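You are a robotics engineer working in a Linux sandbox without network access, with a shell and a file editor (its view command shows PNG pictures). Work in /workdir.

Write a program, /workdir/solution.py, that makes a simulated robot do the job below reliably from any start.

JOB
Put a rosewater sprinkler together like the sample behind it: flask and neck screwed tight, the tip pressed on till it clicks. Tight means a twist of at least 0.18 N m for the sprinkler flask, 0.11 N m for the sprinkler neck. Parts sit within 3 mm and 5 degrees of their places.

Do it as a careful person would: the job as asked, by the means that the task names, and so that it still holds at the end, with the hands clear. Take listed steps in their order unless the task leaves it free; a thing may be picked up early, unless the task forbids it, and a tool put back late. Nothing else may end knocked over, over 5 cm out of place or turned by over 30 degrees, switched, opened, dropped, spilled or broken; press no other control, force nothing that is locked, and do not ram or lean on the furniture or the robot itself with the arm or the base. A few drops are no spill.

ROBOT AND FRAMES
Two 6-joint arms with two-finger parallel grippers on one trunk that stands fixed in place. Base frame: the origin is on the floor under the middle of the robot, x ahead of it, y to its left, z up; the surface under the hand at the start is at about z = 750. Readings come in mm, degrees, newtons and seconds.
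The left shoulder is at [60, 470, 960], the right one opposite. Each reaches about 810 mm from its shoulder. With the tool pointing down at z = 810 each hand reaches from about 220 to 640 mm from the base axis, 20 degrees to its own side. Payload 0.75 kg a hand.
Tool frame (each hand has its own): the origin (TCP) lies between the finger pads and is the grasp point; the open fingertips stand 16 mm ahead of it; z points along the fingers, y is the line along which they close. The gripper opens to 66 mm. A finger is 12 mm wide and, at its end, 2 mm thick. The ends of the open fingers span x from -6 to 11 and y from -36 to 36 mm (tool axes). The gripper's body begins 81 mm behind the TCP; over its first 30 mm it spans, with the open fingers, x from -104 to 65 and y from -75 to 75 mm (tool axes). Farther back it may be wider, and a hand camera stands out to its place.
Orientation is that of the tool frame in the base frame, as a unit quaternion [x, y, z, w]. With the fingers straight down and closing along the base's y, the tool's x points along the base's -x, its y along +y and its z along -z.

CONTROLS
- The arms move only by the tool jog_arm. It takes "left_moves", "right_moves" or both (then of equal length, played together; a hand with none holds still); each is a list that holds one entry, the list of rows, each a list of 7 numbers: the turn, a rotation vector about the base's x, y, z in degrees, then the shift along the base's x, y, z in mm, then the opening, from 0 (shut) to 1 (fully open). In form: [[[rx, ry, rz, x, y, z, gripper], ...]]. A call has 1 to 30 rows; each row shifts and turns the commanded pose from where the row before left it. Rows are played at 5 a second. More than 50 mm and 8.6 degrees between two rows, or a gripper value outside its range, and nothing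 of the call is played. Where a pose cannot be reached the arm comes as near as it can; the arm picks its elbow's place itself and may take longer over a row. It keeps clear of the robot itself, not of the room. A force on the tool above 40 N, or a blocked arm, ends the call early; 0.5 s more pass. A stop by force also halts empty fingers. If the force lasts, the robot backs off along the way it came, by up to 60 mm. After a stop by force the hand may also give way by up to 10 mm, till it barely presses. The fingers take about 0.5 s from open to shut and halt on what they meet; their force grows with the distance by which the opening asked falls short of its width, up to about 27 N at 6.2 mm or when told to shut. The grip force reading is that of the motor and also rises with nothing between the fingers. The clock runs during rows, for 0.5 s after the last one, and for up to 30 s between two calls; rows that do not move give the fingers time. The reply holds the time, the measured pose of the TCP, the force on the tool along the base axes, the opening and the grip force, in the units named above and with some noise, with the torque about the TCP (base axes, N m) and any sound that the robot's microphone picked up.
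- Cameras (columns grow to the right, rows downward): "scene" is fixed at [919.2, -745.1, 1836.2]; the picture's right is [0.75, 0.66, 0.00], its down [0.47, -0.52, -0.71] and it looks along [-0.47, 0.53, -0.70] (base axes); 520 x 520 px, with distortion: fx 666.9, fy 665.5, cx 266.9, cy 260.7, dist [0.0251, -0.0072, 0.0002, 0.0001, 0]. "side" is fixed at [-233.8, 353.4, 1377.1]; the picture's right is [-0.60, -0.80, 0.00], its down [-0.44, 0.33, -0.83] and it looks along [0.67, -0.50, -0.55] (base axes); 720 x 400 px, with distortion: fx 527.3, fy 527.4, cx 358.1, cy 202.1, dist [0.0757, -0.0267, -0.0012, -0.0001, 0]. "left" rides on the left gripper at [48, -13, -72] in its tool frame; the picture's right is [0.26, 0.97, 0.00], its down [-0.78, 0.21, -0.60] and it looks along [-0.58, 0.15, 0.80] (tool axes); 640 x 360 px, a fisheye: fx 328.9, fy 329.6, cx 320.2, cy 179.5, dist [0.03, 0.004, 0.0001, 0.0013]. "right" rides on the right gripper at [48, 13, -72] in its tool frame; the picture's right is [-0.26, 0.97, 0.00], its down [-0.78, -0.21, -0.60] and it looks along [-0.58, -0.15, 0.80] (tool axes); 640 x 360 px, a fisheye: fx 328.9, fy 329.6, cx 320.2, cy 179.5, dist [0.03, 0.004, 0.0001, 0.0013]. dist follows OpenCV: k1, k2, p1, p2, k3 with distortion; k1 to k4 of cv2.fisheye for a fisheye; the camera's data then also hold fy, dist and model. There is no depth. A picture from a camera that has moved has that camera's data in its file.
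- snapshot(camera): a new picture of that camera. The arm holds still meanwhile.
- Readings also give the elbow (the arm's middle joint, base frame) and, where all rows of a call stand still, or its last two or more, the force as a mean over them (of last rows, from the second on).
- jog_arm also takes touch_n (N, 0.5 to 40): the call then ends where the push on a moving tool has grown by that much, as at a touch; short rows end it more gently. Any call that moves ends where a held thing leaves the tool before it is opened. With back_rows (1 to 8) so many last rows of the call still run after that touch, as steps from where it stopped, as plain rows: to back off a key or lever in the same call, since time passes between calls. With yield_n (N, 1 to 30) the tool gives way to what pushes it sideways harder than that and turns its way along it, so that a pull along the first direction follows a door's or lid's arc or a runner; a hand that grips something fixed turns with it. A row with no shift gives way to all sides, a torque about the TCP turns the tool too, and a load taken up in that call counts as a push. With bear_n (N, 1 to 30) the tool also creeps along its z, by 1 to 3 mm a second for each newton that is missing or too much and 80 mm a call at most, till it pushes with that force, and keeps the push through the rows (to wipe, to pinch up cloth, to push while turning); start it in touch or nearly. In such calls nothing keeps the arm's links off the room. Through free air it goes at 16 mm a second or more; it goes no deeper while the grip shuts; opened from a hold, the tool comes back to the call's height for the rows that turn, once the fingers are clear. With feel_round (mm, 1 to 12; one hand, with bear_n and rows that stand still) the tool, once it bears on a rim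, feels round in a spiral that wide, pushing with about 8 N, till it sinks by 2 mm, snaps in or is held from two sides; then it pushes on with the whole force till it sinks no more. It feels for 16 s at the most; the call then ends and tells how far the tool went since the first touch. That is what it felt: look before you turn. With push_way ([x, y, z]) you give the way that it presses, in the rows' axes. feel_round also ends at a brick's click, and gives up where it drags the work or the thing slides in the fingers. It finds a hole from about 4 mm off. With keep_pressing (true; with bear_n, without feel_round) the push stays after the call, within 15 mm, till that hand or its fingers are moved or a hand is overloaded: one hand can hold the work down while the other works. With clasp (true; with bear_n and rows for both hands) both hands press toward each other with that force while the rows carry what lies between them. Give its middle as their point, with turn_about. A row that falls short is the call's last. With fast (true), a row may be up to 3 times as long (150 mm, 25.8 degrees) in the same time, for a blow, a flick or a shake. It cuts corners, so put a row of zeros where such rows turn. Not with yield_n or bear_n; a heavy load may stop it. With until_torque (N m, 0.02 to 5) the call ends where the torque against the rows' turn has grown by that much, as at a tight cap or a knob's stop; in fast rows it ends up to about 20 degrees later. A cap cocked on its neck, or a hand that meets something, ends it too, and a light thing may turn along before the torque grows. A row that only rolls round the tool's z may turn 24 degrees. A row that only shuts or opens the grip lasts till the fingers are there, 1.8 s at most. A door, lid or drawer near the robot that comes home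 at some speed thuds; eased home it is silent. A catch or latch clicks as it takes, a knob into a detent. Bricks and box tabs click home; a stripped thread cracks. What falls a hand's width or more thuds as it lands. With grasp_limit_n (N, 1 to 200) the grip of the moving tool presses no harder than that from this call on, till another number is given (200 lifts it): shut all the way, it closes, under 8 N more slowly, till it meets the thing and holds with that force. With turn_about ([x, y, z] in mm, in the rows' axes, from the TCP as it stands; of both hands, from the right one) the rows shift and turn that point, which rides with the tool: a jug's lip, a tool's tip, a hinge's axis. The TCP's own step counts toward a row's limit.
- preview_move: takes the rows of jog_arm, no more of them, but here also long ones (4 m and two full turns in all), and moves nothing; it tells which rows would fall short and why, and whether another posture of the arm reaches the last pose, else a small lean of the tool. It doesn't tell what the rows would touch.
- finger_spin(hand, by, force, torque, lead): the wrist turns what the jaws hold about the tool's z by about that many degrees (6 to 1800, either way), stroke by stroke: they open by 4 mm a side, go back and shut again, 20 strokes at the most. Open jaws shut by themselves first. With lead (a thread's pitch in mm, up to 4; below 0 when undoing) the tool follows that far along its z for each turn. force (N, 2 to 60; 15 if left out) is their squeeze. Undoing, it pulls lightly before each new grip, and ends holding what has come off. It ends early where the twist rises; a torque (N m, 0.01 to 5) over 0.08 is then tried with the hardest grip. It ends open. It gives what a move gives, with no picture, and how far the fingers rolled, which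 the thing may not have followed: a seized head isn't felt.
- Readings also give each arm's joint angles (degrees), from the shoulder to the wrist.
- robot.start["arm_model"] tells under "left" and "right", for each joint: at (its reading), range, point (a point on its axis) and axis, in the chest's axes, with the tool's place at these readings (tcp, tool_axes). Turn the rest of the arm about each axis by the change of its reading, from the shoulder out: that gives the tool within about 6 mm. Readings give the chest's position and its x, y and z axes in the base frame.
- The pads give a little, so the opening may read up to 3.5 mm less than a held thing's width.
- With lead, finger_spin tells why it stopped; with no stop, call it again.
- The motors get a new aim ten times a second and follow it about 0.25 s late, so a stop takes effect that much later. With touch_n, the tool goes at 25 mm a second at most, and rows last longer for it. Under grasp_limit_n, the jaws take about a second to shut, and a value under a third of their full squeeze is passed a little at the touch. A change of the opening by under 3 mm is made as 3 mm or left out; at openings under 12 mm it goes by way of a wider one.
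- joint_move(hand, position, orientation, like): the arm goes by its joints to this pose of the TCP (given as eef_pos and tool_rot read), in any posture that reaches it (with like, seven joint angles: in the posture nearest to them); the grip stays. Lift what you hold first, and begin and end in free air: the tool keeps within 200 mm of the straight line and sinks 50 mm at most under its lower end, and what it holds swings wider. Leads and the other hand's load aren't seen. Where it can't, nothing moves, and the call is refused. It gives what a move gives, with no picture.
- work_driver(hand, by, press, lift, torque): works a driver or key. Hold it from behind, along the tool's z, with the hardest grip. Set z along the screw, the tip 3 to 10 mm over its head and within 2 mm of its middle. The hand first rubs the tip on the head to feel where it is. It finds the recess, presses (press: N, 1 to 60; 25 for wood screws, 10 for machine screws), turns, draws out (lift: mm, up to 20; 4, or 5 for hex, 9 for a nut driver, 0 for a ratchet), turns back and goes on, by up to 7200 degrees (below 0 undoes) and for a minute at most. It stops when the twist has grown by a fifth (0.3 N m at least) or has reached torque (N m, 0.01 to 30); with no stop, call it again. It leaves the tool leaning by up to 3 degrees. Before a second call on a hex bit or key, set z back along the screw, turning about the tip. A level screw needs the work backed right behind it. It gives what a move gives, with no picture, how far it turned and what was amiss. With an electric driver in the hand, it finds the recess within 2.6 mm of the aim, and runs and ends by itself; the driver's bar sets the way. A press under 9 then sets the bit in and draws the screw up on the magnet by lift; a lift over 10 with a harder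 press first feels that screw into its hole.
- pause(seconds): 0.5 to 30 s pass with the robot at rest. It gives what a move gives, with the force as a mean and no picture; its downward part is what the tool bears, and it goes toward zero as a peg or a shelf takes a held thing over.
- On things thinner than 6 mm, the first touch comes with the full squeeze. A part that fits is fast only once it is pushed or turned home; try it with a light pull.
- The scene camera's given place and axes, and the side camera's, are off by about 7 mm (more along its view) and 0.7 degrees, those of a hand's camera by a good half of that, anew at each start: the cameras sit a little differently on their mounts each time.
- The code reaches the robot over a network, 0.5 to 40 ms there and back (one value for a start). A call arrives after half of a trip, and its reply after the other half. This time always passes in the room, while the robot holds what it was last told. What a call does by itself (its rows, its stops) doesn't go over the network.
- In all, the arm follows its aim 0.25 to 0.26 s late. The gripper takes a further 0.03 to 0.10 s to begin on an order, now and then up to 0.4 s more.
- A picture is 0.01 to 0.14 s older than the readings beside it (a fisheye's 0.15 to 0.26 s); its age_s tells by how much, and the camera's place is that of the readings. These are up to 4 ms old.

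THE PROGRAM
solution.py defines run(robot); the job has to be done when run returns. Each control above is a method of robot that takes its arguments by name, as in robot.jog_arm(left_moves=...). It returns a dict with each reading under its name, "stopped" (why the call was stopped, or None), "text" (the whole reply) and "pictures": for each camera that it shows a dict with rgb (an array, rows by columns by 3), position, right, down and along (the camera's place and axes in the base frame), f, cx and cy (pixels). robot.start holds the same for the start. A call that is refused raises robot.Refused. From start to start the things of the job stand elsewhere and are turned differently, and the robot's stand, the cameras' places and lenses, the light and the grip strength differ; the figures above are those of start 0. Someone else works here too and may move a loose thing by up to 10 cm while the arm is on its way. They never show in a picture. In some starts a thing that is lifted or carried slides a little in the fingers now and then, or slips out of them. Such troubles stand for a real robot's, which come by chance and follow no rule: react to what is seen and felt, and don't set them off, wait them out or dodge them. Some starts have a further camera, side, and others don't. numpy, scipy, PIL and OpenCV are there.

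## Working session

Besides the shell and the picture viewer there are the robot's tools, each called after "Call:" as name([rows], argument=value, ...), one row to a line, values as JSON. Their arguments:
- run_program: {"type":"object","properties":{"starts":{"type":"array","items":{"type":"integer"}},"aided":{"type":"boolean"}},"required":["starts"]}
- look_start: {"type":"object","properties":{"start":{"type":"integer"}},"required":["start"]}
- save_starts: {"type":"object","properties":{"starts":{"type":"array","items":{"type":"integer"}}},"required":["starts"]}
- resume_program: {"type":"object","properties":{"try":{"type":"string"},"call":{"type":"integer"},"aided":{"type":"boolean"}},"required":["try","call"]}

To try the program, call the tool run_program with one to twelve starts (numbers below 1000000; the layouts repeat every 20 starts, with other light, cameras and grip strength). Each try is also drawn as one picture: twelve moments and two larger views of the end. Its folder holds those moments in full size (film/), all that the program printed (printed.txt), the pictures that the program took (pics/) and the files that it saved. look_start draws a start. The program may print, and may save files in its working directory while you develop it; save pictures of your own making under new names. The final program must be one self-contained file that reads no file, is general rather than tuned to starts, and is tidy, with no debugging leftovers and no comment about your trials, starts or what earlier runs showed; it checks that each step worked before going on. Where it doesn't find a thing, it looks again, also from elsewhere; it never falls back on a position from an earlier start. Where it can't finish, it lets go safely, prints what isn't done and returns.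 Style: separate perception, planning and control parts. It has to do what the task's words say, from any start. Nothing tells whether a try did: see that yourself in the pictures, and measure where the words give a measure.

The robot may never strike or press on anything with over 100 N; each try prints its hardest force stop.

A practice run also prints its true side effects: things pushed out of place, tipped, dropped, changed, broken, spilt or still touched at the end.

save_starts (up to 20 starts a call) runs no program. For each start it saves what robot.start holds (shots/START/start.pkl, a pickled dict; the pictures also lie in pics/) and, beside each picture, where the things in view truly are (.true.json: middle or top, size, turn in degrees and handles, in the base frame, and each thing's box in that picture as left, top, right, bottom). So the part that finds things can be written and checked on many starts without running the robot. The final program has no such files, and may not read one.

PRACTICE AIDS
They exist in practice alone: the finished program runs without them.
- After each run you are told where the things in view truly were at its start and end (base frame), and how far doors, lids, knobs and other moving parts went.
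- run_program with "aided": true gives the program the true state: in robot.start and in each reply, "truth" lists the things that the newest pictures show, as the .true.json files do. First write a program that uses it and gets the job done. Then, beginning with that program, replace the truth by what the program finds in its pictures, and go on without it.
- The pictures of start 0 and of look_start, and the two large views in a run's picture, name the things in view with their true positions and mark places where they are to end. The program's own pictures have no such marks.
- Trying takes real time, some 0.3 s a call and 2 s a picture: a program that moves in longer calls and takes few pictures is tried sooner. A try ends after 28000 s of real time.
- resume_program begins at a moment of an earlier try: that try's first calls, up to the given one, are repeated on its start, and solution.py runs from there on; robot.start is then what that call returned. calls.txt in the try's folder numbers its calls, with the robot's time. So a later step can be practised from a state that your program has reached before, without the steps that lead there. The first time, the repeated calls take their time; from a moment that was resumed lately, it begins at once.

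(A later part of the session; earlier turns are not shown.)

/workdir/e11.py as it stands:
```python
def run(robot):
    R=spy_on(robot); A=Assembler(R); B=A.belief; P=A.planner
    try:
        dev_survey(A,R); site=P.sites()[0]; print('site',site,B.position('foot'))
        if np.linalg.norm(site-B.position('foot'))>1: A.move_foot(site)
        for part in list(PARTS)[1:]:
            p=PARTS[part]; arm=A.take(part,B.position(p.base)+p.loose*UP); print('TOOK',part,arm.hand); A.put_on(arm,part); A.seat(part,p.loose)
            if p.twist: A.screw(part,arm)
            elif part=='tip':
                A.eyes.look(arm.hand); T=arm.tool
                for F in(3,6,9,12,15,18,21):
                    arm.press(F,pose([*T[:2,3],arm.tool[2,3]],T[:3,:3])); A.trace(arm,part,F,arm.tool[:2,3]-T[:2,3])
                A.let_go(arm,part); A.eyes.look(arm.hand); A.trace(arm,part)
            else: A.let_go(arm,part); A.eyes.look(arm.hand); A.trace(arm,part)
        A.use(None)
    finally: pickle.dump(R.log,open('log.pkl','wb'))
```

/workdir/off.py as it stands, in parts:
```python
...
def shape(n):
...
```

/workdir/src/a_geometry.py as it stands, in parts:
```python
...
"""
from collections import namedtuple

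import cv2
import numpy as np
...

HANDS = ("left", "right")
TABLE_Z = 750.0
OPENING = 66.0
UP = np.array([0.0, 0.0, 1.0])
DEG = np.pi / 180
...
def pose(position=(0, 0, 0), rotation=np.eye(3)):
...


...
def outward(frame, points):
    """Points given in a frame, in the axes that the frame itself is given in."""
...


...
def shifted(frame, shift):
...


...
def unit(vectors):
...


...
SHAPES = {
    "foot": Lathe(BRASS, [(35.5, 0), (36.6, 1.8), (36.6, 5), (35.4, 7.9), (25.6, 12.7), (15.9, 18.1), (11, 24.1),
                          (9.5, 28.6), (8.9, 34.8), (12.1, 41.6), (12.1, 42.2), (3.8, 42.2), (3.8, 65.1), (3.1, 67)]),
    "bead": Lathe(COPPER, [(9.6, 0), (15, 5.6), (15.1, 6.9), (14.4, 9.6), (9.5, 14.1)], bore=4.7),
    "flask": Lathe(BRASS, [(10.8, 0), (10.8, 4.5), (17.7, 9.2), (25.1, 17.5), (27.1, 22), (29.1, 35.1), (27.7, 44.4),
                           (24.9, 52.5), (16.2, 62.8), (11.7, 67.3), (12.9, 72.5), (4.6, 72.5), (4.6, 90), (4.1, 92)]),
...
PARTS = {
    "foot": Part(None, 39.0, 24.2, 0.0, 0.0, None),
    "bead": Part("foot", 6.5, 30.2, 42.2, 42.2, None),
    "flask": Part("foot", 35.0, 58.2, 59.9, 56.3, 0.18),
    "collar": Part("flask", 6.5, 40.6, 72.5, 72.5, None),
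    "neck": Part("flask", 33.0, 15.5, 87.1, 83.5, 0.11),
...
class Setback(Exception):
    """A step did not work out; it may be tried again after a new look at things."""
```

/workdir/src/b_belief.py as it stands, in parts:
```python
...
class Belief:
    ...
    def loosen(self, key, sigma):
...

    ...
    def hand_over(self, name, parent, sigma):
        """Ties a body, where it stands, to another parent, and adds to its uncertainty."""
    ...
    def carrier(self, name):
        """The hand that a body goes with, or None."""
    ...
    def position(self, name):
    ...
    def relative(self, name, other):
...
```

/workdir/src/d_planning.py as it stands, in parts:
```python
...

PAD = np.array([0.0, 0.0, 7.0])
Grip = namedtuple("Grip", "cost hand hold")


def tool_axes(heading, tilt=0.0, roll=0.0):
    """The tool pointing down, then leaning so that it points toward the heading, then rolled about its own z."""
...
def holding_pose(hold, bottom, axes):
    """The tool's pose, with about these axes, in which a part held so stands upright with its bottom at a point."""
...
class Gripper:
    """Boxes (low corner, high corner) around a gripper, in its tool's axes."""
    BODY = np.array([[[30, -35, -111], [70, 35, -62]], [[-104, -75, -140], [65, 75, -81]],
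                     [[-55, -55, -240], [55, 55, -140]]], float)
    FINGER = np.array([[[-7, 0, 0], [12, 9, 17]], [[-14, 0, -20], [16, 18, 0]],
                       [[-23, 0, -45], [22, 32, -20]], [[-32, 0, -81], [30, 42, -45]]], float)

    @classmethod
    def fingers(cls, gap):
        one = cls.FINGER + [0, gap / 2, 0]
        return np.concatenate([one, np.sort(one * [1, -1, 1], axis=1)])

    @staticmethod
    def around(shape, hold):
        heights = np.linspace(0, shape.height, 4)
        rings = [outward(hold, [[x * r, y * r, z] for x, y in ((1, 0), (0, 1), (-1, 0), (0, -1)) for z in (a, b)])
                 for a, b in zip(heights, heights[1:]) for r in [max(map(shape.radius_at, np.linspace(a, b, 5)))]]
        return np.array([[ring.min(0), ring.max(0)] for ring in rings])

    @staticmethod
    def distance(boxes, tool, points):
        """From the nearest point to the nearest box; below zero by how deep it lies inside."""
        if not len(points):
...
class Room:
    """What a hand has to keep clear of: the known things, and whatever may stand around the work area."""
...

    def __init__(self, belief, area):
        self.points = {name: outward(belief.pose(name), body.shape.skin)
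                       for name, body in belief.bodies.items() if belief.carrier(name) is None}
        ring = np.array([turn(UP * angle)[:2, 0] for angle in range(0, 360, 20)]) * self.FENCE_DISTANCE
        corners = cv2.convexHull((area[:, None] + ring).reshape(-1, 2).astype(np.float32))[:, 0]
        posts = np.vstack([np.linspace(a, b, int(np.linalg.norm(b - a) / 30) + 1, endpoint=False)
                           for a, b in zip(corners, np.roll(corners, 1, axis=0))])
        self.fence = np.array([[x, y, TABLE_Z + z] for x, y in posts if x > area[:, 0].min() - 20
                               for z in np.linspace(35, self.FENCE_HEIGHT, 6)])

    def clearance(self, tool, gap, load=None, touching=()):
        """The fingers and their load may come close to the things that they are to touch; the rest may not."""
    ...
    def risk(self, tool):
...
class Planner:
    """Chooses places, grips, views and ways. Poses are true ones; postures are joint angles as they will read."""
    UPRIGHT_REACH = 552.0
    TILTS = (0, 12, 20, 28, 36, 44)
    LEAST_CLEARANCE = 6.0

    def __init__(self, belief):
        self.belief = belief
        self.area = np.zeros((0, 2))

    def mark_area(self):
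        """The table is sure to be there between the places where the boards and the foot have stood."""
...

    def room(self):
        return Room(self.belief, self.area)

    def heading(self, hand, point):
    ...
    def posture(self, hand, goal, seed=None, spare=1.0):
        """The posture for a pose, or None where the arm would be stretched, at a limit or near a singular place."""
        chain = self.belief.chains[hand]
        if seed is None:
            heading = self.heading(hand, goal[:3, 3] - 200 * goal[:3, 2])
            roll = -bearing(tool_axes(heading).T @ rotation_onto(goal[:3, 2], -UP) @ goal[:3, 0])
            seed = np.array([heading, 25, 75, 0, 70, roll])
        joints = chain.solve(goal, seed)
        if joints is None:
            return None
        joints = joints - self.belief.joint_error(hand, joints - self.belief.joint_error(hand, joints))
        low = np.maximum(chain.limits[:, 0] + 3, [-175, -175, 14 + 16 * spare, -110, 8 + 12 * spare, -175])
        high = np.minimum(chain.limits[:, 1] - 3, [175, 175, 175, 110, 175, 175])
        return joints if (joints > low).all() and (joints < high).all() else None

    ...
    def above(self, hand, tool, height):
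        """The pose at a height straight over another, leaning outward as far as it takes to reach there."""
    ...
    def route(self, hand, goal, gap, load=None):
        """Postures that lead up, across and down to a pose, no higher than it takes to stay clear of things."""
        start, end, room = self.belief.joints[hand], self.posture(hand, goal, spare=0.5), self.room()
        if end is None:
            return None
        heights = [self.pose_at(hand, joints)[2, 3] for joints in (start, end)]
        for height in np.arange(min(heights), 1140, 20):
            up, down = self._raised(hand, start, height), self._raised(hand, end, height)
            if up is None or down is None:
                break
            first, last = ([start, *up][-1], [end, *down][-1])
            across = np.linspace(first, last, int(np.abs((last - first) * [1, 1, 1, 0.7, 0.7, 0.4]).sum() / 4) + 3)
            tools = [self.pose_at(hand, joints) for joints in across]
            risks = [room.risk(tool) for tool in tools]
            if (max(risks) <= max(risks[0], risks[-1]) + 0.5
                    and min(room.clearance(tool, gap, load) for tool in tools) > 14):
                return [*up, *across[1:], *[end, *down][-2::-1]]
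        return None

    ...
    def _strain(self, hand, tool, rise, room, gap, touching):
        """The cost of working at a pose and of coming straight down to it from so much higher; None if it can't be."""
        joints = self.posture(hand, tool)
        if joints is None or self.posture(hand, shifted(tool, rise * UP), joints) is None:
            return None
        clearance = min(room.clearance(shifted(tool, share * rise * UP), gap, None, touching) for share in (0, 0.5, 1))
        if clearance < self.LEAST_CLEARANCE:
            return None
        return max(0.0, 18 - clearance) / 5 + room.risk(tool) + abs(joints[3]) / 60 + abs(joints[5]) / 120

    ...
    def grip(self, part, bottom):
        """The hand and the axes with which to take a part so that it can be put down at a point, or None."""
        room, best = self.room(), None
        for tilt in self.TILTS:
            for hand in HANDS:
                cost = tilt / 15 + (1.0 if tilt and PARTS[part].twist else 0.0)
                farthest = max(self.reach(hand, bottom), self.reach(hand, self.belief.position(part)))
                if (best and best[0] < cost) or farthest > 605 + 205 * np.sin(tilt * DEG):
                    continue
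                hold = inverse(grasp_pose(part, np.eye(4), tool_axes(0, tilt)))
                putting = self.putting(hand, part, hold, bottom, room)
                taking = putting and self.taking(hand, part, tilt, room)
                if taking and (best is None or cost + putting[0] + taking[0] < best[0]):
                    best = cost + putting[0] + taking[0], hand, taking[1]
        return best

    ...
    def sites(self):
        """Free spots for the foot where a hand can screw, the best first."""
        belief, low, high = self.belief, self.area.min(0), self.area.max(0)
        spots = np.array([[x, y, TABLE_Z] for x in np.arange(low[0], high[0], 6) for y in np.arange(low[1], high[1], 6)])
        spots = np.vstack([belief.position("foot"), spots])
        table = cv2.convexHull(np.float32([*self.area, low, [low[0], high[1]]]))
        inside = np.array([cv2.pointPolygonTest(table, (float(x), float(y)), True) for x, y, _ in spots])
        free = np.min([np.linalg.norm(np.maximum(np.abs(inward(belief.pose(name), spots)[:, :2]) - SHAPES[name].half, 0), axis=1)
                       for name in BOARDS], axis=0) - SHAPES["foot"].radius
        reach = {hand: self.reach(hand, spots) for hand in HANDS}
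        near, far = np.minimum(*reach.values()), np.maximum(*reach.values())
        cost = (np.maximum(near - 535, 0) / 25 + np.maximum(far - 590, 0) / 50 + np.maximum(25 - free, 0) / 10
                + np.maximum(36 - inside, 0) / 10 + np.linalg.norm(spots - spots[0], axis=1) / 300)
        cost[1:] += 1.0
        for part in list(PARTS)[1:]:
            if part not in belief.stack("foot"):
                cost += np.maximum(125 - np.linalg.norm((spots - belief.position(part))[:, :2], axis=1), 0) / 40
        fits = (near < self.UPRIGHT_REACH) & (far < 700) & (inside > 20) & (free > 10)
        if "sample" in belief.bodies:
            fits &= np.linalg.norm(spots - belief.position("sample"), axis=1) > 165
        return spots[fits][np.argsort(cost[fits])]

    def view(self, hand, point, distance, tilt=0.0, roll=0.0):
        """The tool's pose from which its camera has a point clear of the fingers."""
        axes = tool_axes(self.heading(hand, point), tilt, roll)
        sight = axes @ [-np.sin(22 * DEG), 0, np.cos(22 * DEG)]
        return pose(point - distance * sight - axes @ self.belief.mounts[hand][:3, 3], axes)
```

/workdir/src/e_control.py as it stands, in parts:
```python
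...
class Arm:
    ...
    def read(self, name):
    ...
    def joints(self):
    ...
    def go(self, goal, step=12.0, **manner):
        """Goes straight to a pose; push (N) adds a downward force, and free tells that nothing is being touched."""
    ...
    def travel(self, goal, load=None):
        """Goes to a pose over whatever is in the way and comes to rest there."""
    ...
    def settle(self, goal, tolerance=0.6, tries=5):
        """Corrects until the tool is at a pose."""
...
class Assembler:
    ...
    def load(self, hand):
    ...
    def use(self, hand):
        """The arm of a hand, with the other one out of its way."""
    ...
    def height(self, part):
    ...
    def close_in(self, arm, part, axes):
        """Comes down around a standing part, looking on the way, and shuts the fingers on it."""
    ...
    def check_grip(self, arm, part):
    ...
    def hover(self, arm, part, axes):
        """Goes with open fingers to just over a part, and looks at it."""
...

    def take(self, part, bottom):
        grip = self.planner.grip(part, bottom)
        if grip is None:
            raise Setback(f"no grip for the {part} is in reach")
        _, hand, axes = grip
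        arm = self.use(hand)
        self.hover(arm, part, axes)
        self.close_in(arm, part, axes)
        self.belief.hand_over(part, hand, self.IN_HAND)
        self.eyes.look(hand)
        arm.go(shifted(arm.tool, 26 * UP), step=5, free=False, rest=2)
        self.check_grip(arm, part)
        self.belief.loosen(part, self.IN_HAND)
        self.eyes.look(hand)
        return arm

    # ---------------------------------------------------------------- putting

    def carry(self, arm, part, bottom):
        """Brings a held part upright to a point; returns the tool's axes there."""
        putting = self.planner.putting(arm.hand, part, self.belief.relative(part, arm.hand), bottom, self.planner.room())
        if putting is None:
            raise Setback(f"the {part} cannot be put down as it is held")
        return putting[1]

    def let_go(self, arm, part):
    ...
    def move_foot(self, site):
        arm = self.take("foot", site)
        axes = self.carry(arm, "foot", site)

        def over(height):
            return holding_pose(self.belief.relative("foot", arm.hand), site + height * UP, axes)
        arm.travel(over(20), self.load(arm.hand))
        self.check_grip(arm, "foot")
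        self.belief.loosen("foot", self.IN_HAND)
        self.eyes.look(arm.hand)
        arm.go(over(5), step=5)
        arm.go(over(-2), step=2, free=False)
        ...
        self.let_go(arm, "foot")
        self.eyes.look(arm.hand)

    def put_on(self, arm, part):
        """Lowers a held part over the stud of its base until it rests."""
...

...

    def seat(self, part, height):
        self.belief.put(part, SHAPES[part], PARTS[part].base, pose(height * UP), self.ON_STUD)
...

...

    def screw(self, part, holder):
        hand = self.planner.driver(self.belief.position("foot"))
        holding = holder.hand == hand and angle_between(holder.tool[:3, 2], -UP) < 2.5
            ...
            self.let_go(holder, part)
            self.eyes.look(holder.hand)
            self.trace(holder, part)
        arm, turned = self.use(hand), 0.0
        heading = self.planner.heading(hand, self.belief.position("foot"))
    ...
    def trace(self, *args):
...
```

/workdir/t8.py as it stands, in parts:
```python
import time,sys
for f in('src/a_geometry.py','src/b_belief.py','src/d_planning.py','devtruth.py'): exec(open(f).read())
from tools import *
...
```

```bash
cd /workdir && python - <<'E'
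import re
p='src/d_planning.py'; s=open(p).read()
s=s.replace('''    @staticmethod
    def around(shape, hold):''','''    @classmethod
    def skin(cls, tool):
        """Points all over an open gripper at this pose."""
        shares = np.array(list(product(np.linspace(0, 1, 5), repeat=3)))
        return outward(tool, np.vstack([low + shares * (high - low) for low, high in (*cls.BODY, *cls.fingers(OPENING))]))

    @staticmethod
    def around(shape, hold):''')
s=s.replace('''    def __init__(self, belief, area):
        self.points = {name: outward(belief.pose(name), body.shape.skin)
                       for name, body in belief.bodies.items() if belief.carrier(name) is None}
''','''    def __init__(self, belief, area, hands):
        self.points = {name: outward(belief.pose(name), body.shape.skin)
                       for name, body in belief.bodies.items() if belief.carrier(name) in (None, *hands)}
        self.points.update({hand: Gripper.skin(belief.pose(hand)) for hand in hands})
''')
s=s.replace('''    def room(self):
        return Room(self.belief, self.area)
''','''    def room(self, *hands):
        """The room as it stands, with these hands in it."""
        return Room(self.belief, self.area, hands)
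''')
s=s.replace("[-175, -175, 14 + 16 * spare, -110, 8 + 12 * spare, -175]","[-175, -175, 24 + 14 * spare, -110, 8 + 12 * spare, -175]")
s=s.replace("self.posture(hand, goal, spare=0.5), self.room()","self.posture(hand, goal, spare=0.5), self.room(OTHER[hand])")
s=s.replace("return max(0.0, 18 - clearance) / 5 + room.risk(tool) + abs(joints[3]) / 60 + abs(joints[5]) / 120",
"return (max(0.0, 18 - clearance) / 5 + room.risk(tool) + max(0.0, self.EASY_ELBOW - joints[2]) / 12\n                + abs(joints[3]) / 60 + abs(joints[5]) / 120)")
s=s.replace("    UPRIGHT_REACH = 552.0\n","    UPRIGHT_REACH = 548.0\n    EASY_ELBOW = 58.0\n")
s=s.replace("cost = tilt / 15 + (1.0 if tilt and PARTS[part].twist else 0.0)","cost = tilt / 20 + (0.7 if tilt and PARTS[part].twist else 0.0)")
s=s.replace("farthest > 605 + 205","farthest > 595 + 205")
s=s.replace("np.maximum(near - 535, 0) / 25 + np.maximum(far - 590, 0) / 50","np.maximum(near - 515, 0) / 20 + np.maximum(far - 600, 0) / 50")
i=s.index("    def view(self")
s=s[:i]+'''    # ---------------------------------------------------------------- views

    def view(self, hand, point, distance, tilt=0.0, offset=0.0, sight=22.0):
        """The tool's pose from which its camera has a point so many degrees off the way that the fingers point."""
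        axes = tool_axes(self.heading(hand, point) + offset, tilt)
        line = axes @ [-np.sin(sight * DEG), 0, np.cos(sight * DEG)]
        return pose(point - distance * line - axes @ self.belief.mounts[hand][:3, 3], axes)

    def lookout(self, hand, point):
        """A pose from which a hand watches the other one work at a point, across that one's own view; or None."""
        room, worker, views = self.room(OTHER[hand]), self.belief.pose(OTHER[hand]), []
        for distance, tilt, offset in product((220, 260, 300, 340), (34, 26, 18, 10), range(-45, 46, 15)):
            tool = self.view(hand, point, distance, tilt, offset, sight=36.0)
            alike = abs(unit(tool[:2, 0]) @ unit(worker[:2, 0]))
            views.append((distance / 80 - tilt / 16 + abs(offset) / 90 + 2 * alike ** 2 + 3 * room.risk(tool), tool))
        for _, tool in sorted(views, key=lambda view: view[0]):
            if room.clearance(tool, OPENING) > 40 and self.posture(hand, tool) is not None:
                return tool
        return None
'''
open(p,'w').write(s)
p='src/a_geometry.py'; s=open(p).read()
s=s.replace("from collections import namedtuple\n","from collections import namedtuple\nfrom itertools import product\n")
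s=s.replace('HANDS = ("left", "right")\n','HANDS = ("left", "right")\nOTHER = {"left": "right", "right": "left"}\n')
open(p,'w').write(s)
E
grep -n "view(" dev3.py; export OMP_NUM_THREADS=1; python t8.py
```

```text
47:            arm.travel(P.view(h,p,dist,tl,dy)); pic=A.eyes.picture(h); pics.append(pic)
 0 move  61 site 352,48 L513 R595 | foot l 0/ -40 0.3 | bead l36/   0 6.5 | flas l 0/ -40 0.3 | coll l 0/  20 0.2 | neck r20/ -40 2.9 | tip r20/   0 1.8 2.3s
 1 move 115 site 353,48 L513 R595 | foot r20/   0 1.0 | bead r12/ -80 2.2 | flas l 0/ -40 0.3 | coll l 0/   0 0.0 | neck r12/   0 2.7 | tip l28/  20 2.2 1.9s
 2 move 124 site 335,63 L491 R600 | foot l 0/ -40 0.6 | bead r12/ -80 2.3 | flas l 0/ -40 0.3 | coll l 0/   0 0.0 | neck r20/ -80 3.0 | tip r20/   0 2.1 2.9s
 3 move 110 site 319,-40 L572 R501 | foot r20/   0 1.0 | bead r12/ -80 3.0 | flas l 0/   0 1.1 | coll l12/  20 1.0 | neck r 0/  40 0.3 | tip r20/  60 2.2 2.2s
 4 move 132 site 329,-33 L570 R512 | foot r12/  20 1.0 | bead r12/ -80 2.2 | flas l 0/ -20 1.2 | coll l12/   0 0.7 | neck r 0/  20 0.4 | tip r 0/ -40 0.9 1.0s
 5 move  36 site 400,-41 L614 R547 | foot r12/   0 0.6 | bead r12/ -80 2.3 | flas l20/   0 2.6 | coll l20/   0 1.0 | neck r 0/  40 1.1 | tip r28/  60 2.8 2.2s
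 6 move  97 site 325,65 L483 R598 | foot l 0/ -20 1.3 | bead l28/ -20 3.8 | flas l 0/   0 1.5 | coll l 0/   0 0.6 | neck r12/   0 3.4 | tip r20/   0 2.0 4.4s
 7 move 113 site 298,69 L465 R589 | foot l 0/ -39 0.3 | bead l20/   0 2.1 | flas l 0/ -20 0.2 | coll l 0/  20 0.2 | neck r12/ -40 2.8 | tip l12/   0 2.0 2.8s
 8 move 162 site 421,-60 L641 R546 | foot l36/   0 2.2 | bead r12/ -80 1.8 | flas l20/  20 3.3 | coll l28/  20 2.3 | neck r 0/  80 1.4 | tip r28/  80 2.8 3.0s
 9 move   0 site 402,141 L474 R699 | foot l 0/ -20 0.3 | bead l20/ -20 1.9 | flas l 0/  20 0.6 | coll l 0/  40 0.5 | neck l36/   0 2.5 | tip l12/ -20 0.9 1.5s
10 move 115 site 344,-42 L585 R513 | foot r20/   0 1.0 | bead r12/ -80 2.3 | flas l12/  40 2.0 | coll l12/   0 0.7 | neck r 0/  40 0.3 | tip r 0/ -20 0.7 1.2s
11 move  82 site 382,99 L491 R653 | foot l 0/ -60 0.6 | bead l20/ -20 3.4 | flas l 0/ -40 0.3 | coll l 0/  40 0.3 | neck l36/   0 3.3 | tip l20/  60 3.1 3.4s
12 move   0 site 447,109 L529 R696 | foot l 0/ -40 0.7 | bead l20/   0 1.7 | flas l 0/   0 0.3 | coll l12/  20 1.0 | neck l36/   0 3.5 | tip l12/   0 0.6 1.2s
13 move  85 site 318,67 L479 R595 | foot l 0/   0 0.0 | bead l20/ -20 2.6 | flas l 0/ -40 0.3 | coll l 0/ -20 0.2 | neck r20/ -80 3.1 | tip r28/   0 1.4 2.9s
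14 move 105 site 407,-67 L640 R531 | foot r20/   0 1.0 | bead r12/ -80 2.3 | flas l20/   0 3.2 | coll l28/   0 2.1 | neck r 0/  40 0.5 | tip r20/  40 2.0 2.6s
15 move 105 site 339,117 L450 R650 | foot l 0/ -40 0.3 | bead l20/   0 1.0 | flas l 0/ -20 0.2 | coll l 0/   0 0.0 | neck l36/   0 2.5 | tip l 0/  80 2.9 2.0s
16 move  82 site 383,94 L495 R650 | foot l20/   0 1.0 | bead l20/ -20 2.5 | flas l 0/ -40 0.3 | coll l12/ -20 1.0 | neck l36/   0 3.4 | tip l12/  60 2.3 3.7s
17 move 173 site 354,-49 L597 R513 | foot l20/   0 1.0 | bead NONE | flas l12/  20 2.1 | coll l12/   0 1.1 | neck r 0/  20 0.2 | tip r12/   0 0.6 1.1s
18 move  83 site 345,-42 L586 R513 | foot r 0/  40 0.5 | bead r12/ -80 2.2 | flas l12/  20 1.9 | coll l12/   0 0.9 | neck r 0/  60 0.5 | tip r 0/ -20 0.8 0.9s
19 move 120 site 337,61 L493 R598 | foot l 0/ -60 1.4 | bead l28/ -20 4.5 | flas l 0/ -40 0.4 | coll l 0/ -20 0.2 | neck r20/ -60 3.0 | tip r28/ -20 2.4 4.2s
```

```bash
cd /workdir && python - <<'E'
p='src/d_planning.py'; s=open(p).read()
s=s.replace("PAD = np.array([0.0, 0.0, 7.0])\nGrip = namedtuple(\"Grip\", \"cost hand hold\")\n","PAD = np.array([0.0, 0.0, 9.5])\n")
open(p,'w').write(s)
p='src/e_control.py'; s=open(p).read()
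a=s.index("    def take(self, part, bottom):"); b=s.index("    # ---------------------------------------------------------------- putting")
s=s[:a]+'''    def take(self, part, bottom):
        grip = self.planner.grip(part, bottom)
        if grip is None:
            raise Setback(f"no grip for the {part} is in reach")
        _, hand, axes = grip
        arm = self.use(hand)
        self.hover(arm, part, axes)
        self.close_in(arm, part, axes)
        self.belief.hand_over(part, hand, self.IN_HAND)
        self.eyes.look(hand)
        start = arm.tool
        arm.go(shifted(start, 20 * UP), step=3, free=False)
        arm.go(shifted(start, 34 * UP), step=5, rest=2)
        self.check_grip(arm, part)
        self.belief.loosen(part, self.IN_HAND)
        self.eyes.look(hand)
        return arm

'''+s[b:]
a=s.index("    def put_on(self, arm, part):"); b=s.index("    def seat(self")
s=s[:a]+'''    def watch(self, arm, point):
        """Brings the other hand to where it sees a point from the side. Returns the cameras that see the point."""
        other = self.arms[OTHER[arm.hand]]
        lookout = self.planner.lookout(other.hand, point)
        if lookout is None:
            return [arm.hand]
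        other.travel(lookout)
        return [arm.hand, other.hand]

    def put_on(self, arm, part):
        """Lowers a held part over the stud of its base until it rests."""
        belief, base, rest = self.belief, PARTS[part].base, PARTS[part].loose
        entry = SHAPES[base].height
        axes = self.carry(arm, part, belief.position(base) + rest * UP)

        def over(height):
            return holding_pose(belief.relative(part, arm.hand), outward(belief.pose(base), height * UP), axes)

        def look(loosen=True):
            self.check_grip(arm, part)
            if loosen:
                belief.loosen(part, self.IN_HAND)
                belief.loosen("foot", self.NUDGED)
            for camera in cameras:
                self.eyes.look(camera)
            self.trace(arm, part)

        arm.travel(self.planner.above(arm.hand, over(entry), over(entry + 30)[2, 3]), self.load(arm.hand))
        cameras = self.watch(arm, outward(belief.pose(base), entry * UP))
        look()
        for _ in range(6):
            arm.go(over(entry + 14), step=5, rest=2)
            look(loosen=False)
            arm.go(over(entry + 7), step=2, rest=2)
            look(loosen=False)
            arm.settle(over(entry + 3))
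            arm.go(over(entry - 4), step=1.5, free=False, rest=1)
            self.trace(arm, part)
            for push in (0, 1.5, 3):
                if self.height(part) > rest + 0.5 and (push < 2 or self.height(part) < entry - 3):
                    deepest = rest - 1 if self.height(part) < entry - 3 else self.height(part) - 3
                    arm.go(over(deepest), step=2, push=push, free=False, rest=1)
                    self.trace(arm, part)
            look()
            if self.height(part) < rest + 1.5:
                return cameras
            arm.go(shifted(arm.tool, (entry + 16 - self.height(part)) * UP), step=3, free=False, rest=2)
            look()
        raise Setback(f"the {part} does not go onto the {base}")

'''+s[b:]
s=s.replace('''    def screw(self, part, holder):
''','''    def screw(self, part, holder, cameras):
''').replace('''            self.eyes.look(holder.hand)
            self.trace(holder, part)
''','''            for camera in cameras:
                self.eyes.look(camera)
            self.trace(holder, part)
''')
s=s.replace('''        arm.travel(over(20), self.load(arm.hand))''','''        arm.travel(over(28), self.load(arm.hand))''')
open(p,'w').write(s)
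p='e11.py'; s=open(p).read()
s=s.replace("A.put_on(arm,part); A.seat","cams=A.put_on(arm,part); A.seat").replace("A.screw(part,arm)","A.screw(part,arm,cams)")
s=s.replace("A.let_go(arm,part); A.eyes.look(arm.hand); A.trace(arm,part)","A.let_go(arm,part); [A.eyes.look(c) for c in cams]; A.trace(arm,part)")
open(p,'w').write(s)
E
export OMP_NUM_THREADS=1; python t8.py 0 1 6 17 19; cat > mkdev.sh <<'E'
./mk.sh src/a_geometry.py src/b_belief.py src/c_eyes.py src/d_planning.py src/e_control.py devtruth.py dev3.py ${1:-e11.py}
E
chmod +x mkdev.sh; ./mkdev.sh
```

```text
 0 move  61 site 352,48 L513 R595 | foot l 0/ -40 0.3 | bead l36/ -20 5.7 | flas l 0/ -40 0.3 | coll l 0/  20 0.2 | neck r20/ -40 2.9 | tip r20/   0 1.8 2.1s
 1 move 115 site 353,48 L513 R595 | foot r20/   0 1.0 | bead r12/ -80 1.7 | flas l 0/ -40 0.3 | coll l 0/   0 0.0 | neck r12/   0 2.8 | tip l28/  20 2.1 1.5s
 6 move  97 site 325,65 L483 R598 | foot l 0/ -20 1.3 | bead l28/ -20 3.7 | flas l 0/   0 1.5 | coll l 0/   0 0.3 | neck r12/ -40 3.5 | tip r20/   0 2.0 4.3s
17 move 173 site 354,-49 L597 R513 | foot l20/   0 1.0 | bead NONE | flas l12/  20 2.1 | coll l20/   0 1.0 | neck r 0/  20 0.2 | tip r12/   0 0.6 1.0s
19 move 120 site 337,61 L493 R598 | foot l 0/ -60 1.4 | bead l28/ -20 4.4 | flas l 0/ -40 0.4 | coll l 0/ -20 0.2 | neck r20/ -60 3.0 | tip r20/   0 2.3 3.8s
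```

Call:
run_program(starts=[4,7], aided=true)

```text
start 4: the program crashed; ended at 89 s after 41 calls; force stops 1, the hardest at 40 N; side effects: sp foot is still touched; picture: runs/026_start4/film.png
truly, at the start (base frame, mm): sprinkler foot middle [462.0, -33.0, 783.0], turned 68.0 degrees; copper bead middle [350.0, -215.0, 777.0], turned 111.0 degrees; green petal collar middle [382.0, 145.0, 775.0], turned 57.0 degrees; sprinkler flask middle [432.0, 221.0, 808.0], turned 57.0 degrees; sprinkler neck middle [372.0, -270.0, 811.0], turned 111.0 degrees; pierced sprinkler tip middle [328.0, -159.0, 776.0], turned 111.0 degrees; small peg board middle [407.0, 183.0, 764.0], turned -123.0 degrees; sample sign middle [527.0, 163.0, 769.0], turned -95.0 degrees; long peg board middle [350.0, -215.0, 764.0], turned -69.0 degrees; water jug middle [400.0, -450.0, 855.0], turned -70.0 degrees; sample sprinkler middle [670.0, 55.0, 879.0], turned 70.0 degrees; white paper wrapper middle [721.0, 172.0, 751.0], its own corners [[725.0, 147.0, 750.0], [744.0, 182.0, 750.0], [717.0, 197.0, 750.0], [699.0, 161.0, 750.0]], 100% lying open
truly, at the end (base frame, mm): sprinkler foot middle [442.0, -46.0, 797.0], turned 68.0 degrees; copper bead middle [350.0, -215.0, 777.0], turned 111.0 degrees; green petal collar middle [382.0, 145.0, 775.0], turned 57.0 degrees; sprinkler flask middle [432.0, 221.0, 808.0], turned 57.0 degrees; sprinkler neck middle [372.0, -270.0, 811.0], turned 111.0 degrees; pierced sprinkler tip middle [328.0, -159.0, 776.0], turned 111.0 degrees; long peg board middle [350.0, -215.0, 764.0], turned -69.0 degrees; sample sign middle [527.0, 163.0, 769.0], turned -95.0 degrees; small peg board middle [407.0, 183.0,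 764.0], turned -123.0 degrees; sample sprinkler middle [670.0, 55.0, 879.0], turned 70.0 degrees; white paper wrapper middle [721.0, 172.0, 751.0], its own corners [[725.0, 147.0, 750.0], [744.0, 182.0, 750.0], [717.0, 197.0, 750.0], [699.0, 161.0, 750.0]], 100% lying open; red and green broom middle [765.0, -121.0, 774.0], turned 16.0 degrees; water jug middle [400.0, -450.0, 855.0], turned -70.0 degrees
site [329.09 -33.21 750.  ] [457.52 -32.23 749.98]
  look 9 #26 r foot:0.34 fing:0.67
  look 10 #28 r foot:0.39 fing:0.66
  look 11 #30 r foot:0.40 fing:0.65
  look 12 #37 r foot:0.41 hold [ 8.21  0.02 47.57] [-11.63  -0.  ]
  look 13 #40 r foot:0.41 hold [ 7.84  0.03 47.57] [-11.05   0.01]
   !#41 stopped in row 5 (right hand): the force on the tool passed its limit at 40 N (the readings are from after the stop); the commanded pose is now the measured one
Traceback (most recent call last):
  File "solution.py", line 1372, in run
    if np.linalg.norm(site-B.position('foot'))>1: A.move_foot(site)
                                                  ~~~~~~~~~~~^^^^^^
  File "solution.py", line 1192, in move_foot
    arm.travel(over(28), self.load(arm.hand))
    ~~~~~~~~~~^^^^^^^^^^^^^^^^^^^^^^^^^^^^^^^
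  File "solution.py", line 1072, in travel
    self._follow(self.planner.route(self.hand, goal, self.read("finger_gap"), load), rest=2)
    ~~~~~~~~~~~~^^^^^^^^^^^^^^^^^^^^^^^^^^^^^^^^^^^^^^^^^^^^^^^^^^^^^^^^^^^^^^^^^^^^^^^^^^^^
  File "solution.py", line 1061, in _follow
    raise Setback(f"the {self.hand} arm was stopped: {stopped}")
<run_path>.Setback: the right arm was stopped: stopped in row 5 (right hand): the force on the tool passed its limit at 40 N (the readings are from after the stop); the commanded pose is now the measured one

start 7: the program crashed; ended at 645 s after 438 calls; force stops 0; side effects: none; picture: runs/026_start7/film.png
truly, at the start (base frame, mm): sprinkler foot middle [410.0, 49.0, 783.0], turned 68.0 degrees; copper bead middle [347.0, -108.0, 777.0], turned 93.0 degrees; green petal collar middle [324.0, 192.0, 775.0], turned 98.0 degrees; sprinkler flask middle [312.0, 281.0, 808.0], turned 98.0 degrees; sprinkler neck middle [350.0, -168.0, 811.0], turned 93.0 degrees; pierced sprinkler tip middle [344.0, -48.0, 776.0], turned 93.0 degrees; long peg board middle [347.0, -108.0, 764.0], turned -87.0 degrees; small peg board middle [318.0, 237.0, 764.0], turned -82.0 degrees; sample sprinkler middle [518.0, 255.0, 879.0], turned 94.0 degrees; water jug middle [350.0, -400.0, 855.0], turned -70.0 degrees; sample sign middle [547.0, 79.0, 769.0], turned -111.0 degrees
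truly, at the end (base frame, mm): sprinkler foot middle [297.0, 82.0, 783.0], turned 72.0 degrees; copper bead middle [298.0, 81.0, 799.0], turned 69.0 degrees; green petal collar middle [298.0, 83.0, 883.0], turned 41.0 degrees; sprinkler flask middle [297.0, 82.0, 852.0], turned 50.0 degrees; sprinkler neck middle [297.0, 82.0, 938.0], turned 142.0 degrees; pierced sprinkler tip middle [297.0, 82.0, 993.0], turned 91.0 degrees; water jug middle [350.0, -400.0, 855.0], turned -70.0 degrees; small peg board middle [317.0, 238.0, 764.0], turned -82.0 degrees; sample sprinkler middle [518.0, 255.0, 879.0], turned 94.0 degrees; long peg board middle [347.0, -108.0, 764.0], turned -87.0 degrees
0.49 96.81] tilt 0.1 z 1012.9 roll 3.0 lag -2.0 F [3.3, -5.7, 4.0] Tz 0.0 gap 26.1 T y96 t1 z986
     tip #418 rel [-0.18 -0.31 95.18] tilt 0.1 z 1011.3 roll 3.0 lag -2.0 F [1.9, -4.0, 9.8] Tz 0.0 gap 26.1 T y96 t1 z985
     tip #419 rel [-0.3  -0.18 95.09] tilt 0.0 z 1011.2 roll 3.0 lag -1.9 F [1.4, -2.3, 9.5] Tz 0.07 gap 26.1 T y96 t1 z984
  look 112 #420 l coll:0.35 flas:0.39 long:0.60 neck:0.44 tip:0.26 hold [ 3.26  0.01 26.17] [-10.53  -0.25]
  look 113 #421 r smal:0.38 coll:0.32 flas:0.41 long:0.40 neck:0.29 bead:0.54 tip:0.35 foot:0.29 fing:0.42
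     tip #421 rel [-0.08  0.16 95.36] tilt 0.4 z 1011.4 roll 3.0 lag -1.9 F [1.4, -2.3, 9.5] Tz 0.07 gap 26.1 T y96 t1 z984
  look 114 #422 l coll:0.33 flas:0.38 long:0.60 neck:0.45 tip:0.24
     tip #423 rel [ 0.08 -0.06 94.8 ] tilt 0.1 z 1011.2 roll 3.0 lag -1.7 F [0.7, -1.4, 7.9] Tz 0.0 gap 26.1 3 [ 0.01 -0.45] T y96 t1 z984
     tip #424 rel [ 0.08 -0.06 94.8 ] tilt 0.1 z 1010.2 roll 3.0 lag -1.7 F [1.1, -1.4, 10.1] Tz 0.02 gap 26.1 6 [ 0.19 -0.33] T y96 t1 z983
     tip #425 rel [ 0.08 -0.06 94.8 ] tilt 0.1 z 1009.6 roll 3.0 lag -1.7 F [2.0, -3.3, 14.3] Tz 0.0 gap 26.1 9 [-0.11  0.14] T y96 t2 z982
   !#426 heard: snap
     tip #426 rel [ 0.08 -0.06 94.8 ] tilt 0.1 z 1005.6 roll 3.0 lag -1.8 F [0.9, -0.1, 14.4] Tz 0.05 gap 26.1 12 [-0.43  0.69] T y96 t2 z979
     tip #427 rel [ 0.08 -0.06 94.8 ] tilt 0.1 z 1003.9 roll 3.0 lag -1.8 F [3.4, -8.5, 24.6] Tz 0.02 gap 26.1 15 [-0.06  0.06] T y95 t0 z979
     tip #428 rel [ 0.08 -0.06 94.8 ] tilt 0.1 z 1000.8 roll 3.0 lag -1.8 F [1.1, -3.2, 23.0] Tz 0.02 gap 26.1 18 [-0.96  1.07] T y95 t0 z979
     tip #429 rel [ 0.08 -0.06 94.8 ] tilt 0.1 z 990.8 roll 3.2 lag -2.0 F [4.4, -7.9, 26.3] Tz 0.04 gap 22.8 21 [-1.64  2.12] T y91 t0 z979
  look 115 #434 l coll:0.42 flas:0.30 long:0.51 neck:0.42 tip:0.04 fing:0.62
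  look 116 #435 r smal:0.37 coll:0.34 flas:0.40 long:0.39 neck:0.34 bead:0.56 tip:0.06 foot:0.30 fing:0.43
     tip #435 rel [ 0.11 -0.08 94.72] tilt 0.1 z 1038.4 roll 3.0 lag -1.7 F [0.6, -0.3, -3.4] Tz 0.01 gap 51.8 T y91 t0 z979
Traceback (most recent call last):
  File "solution.py", line 1382, in run
    A.use(None)
    ~~~~~^^^^^^
  File "solution.py", line 1122, in use
    return self.arms[hand]
           ~~~~~~~~~^^^^^^
KeyError: None
```

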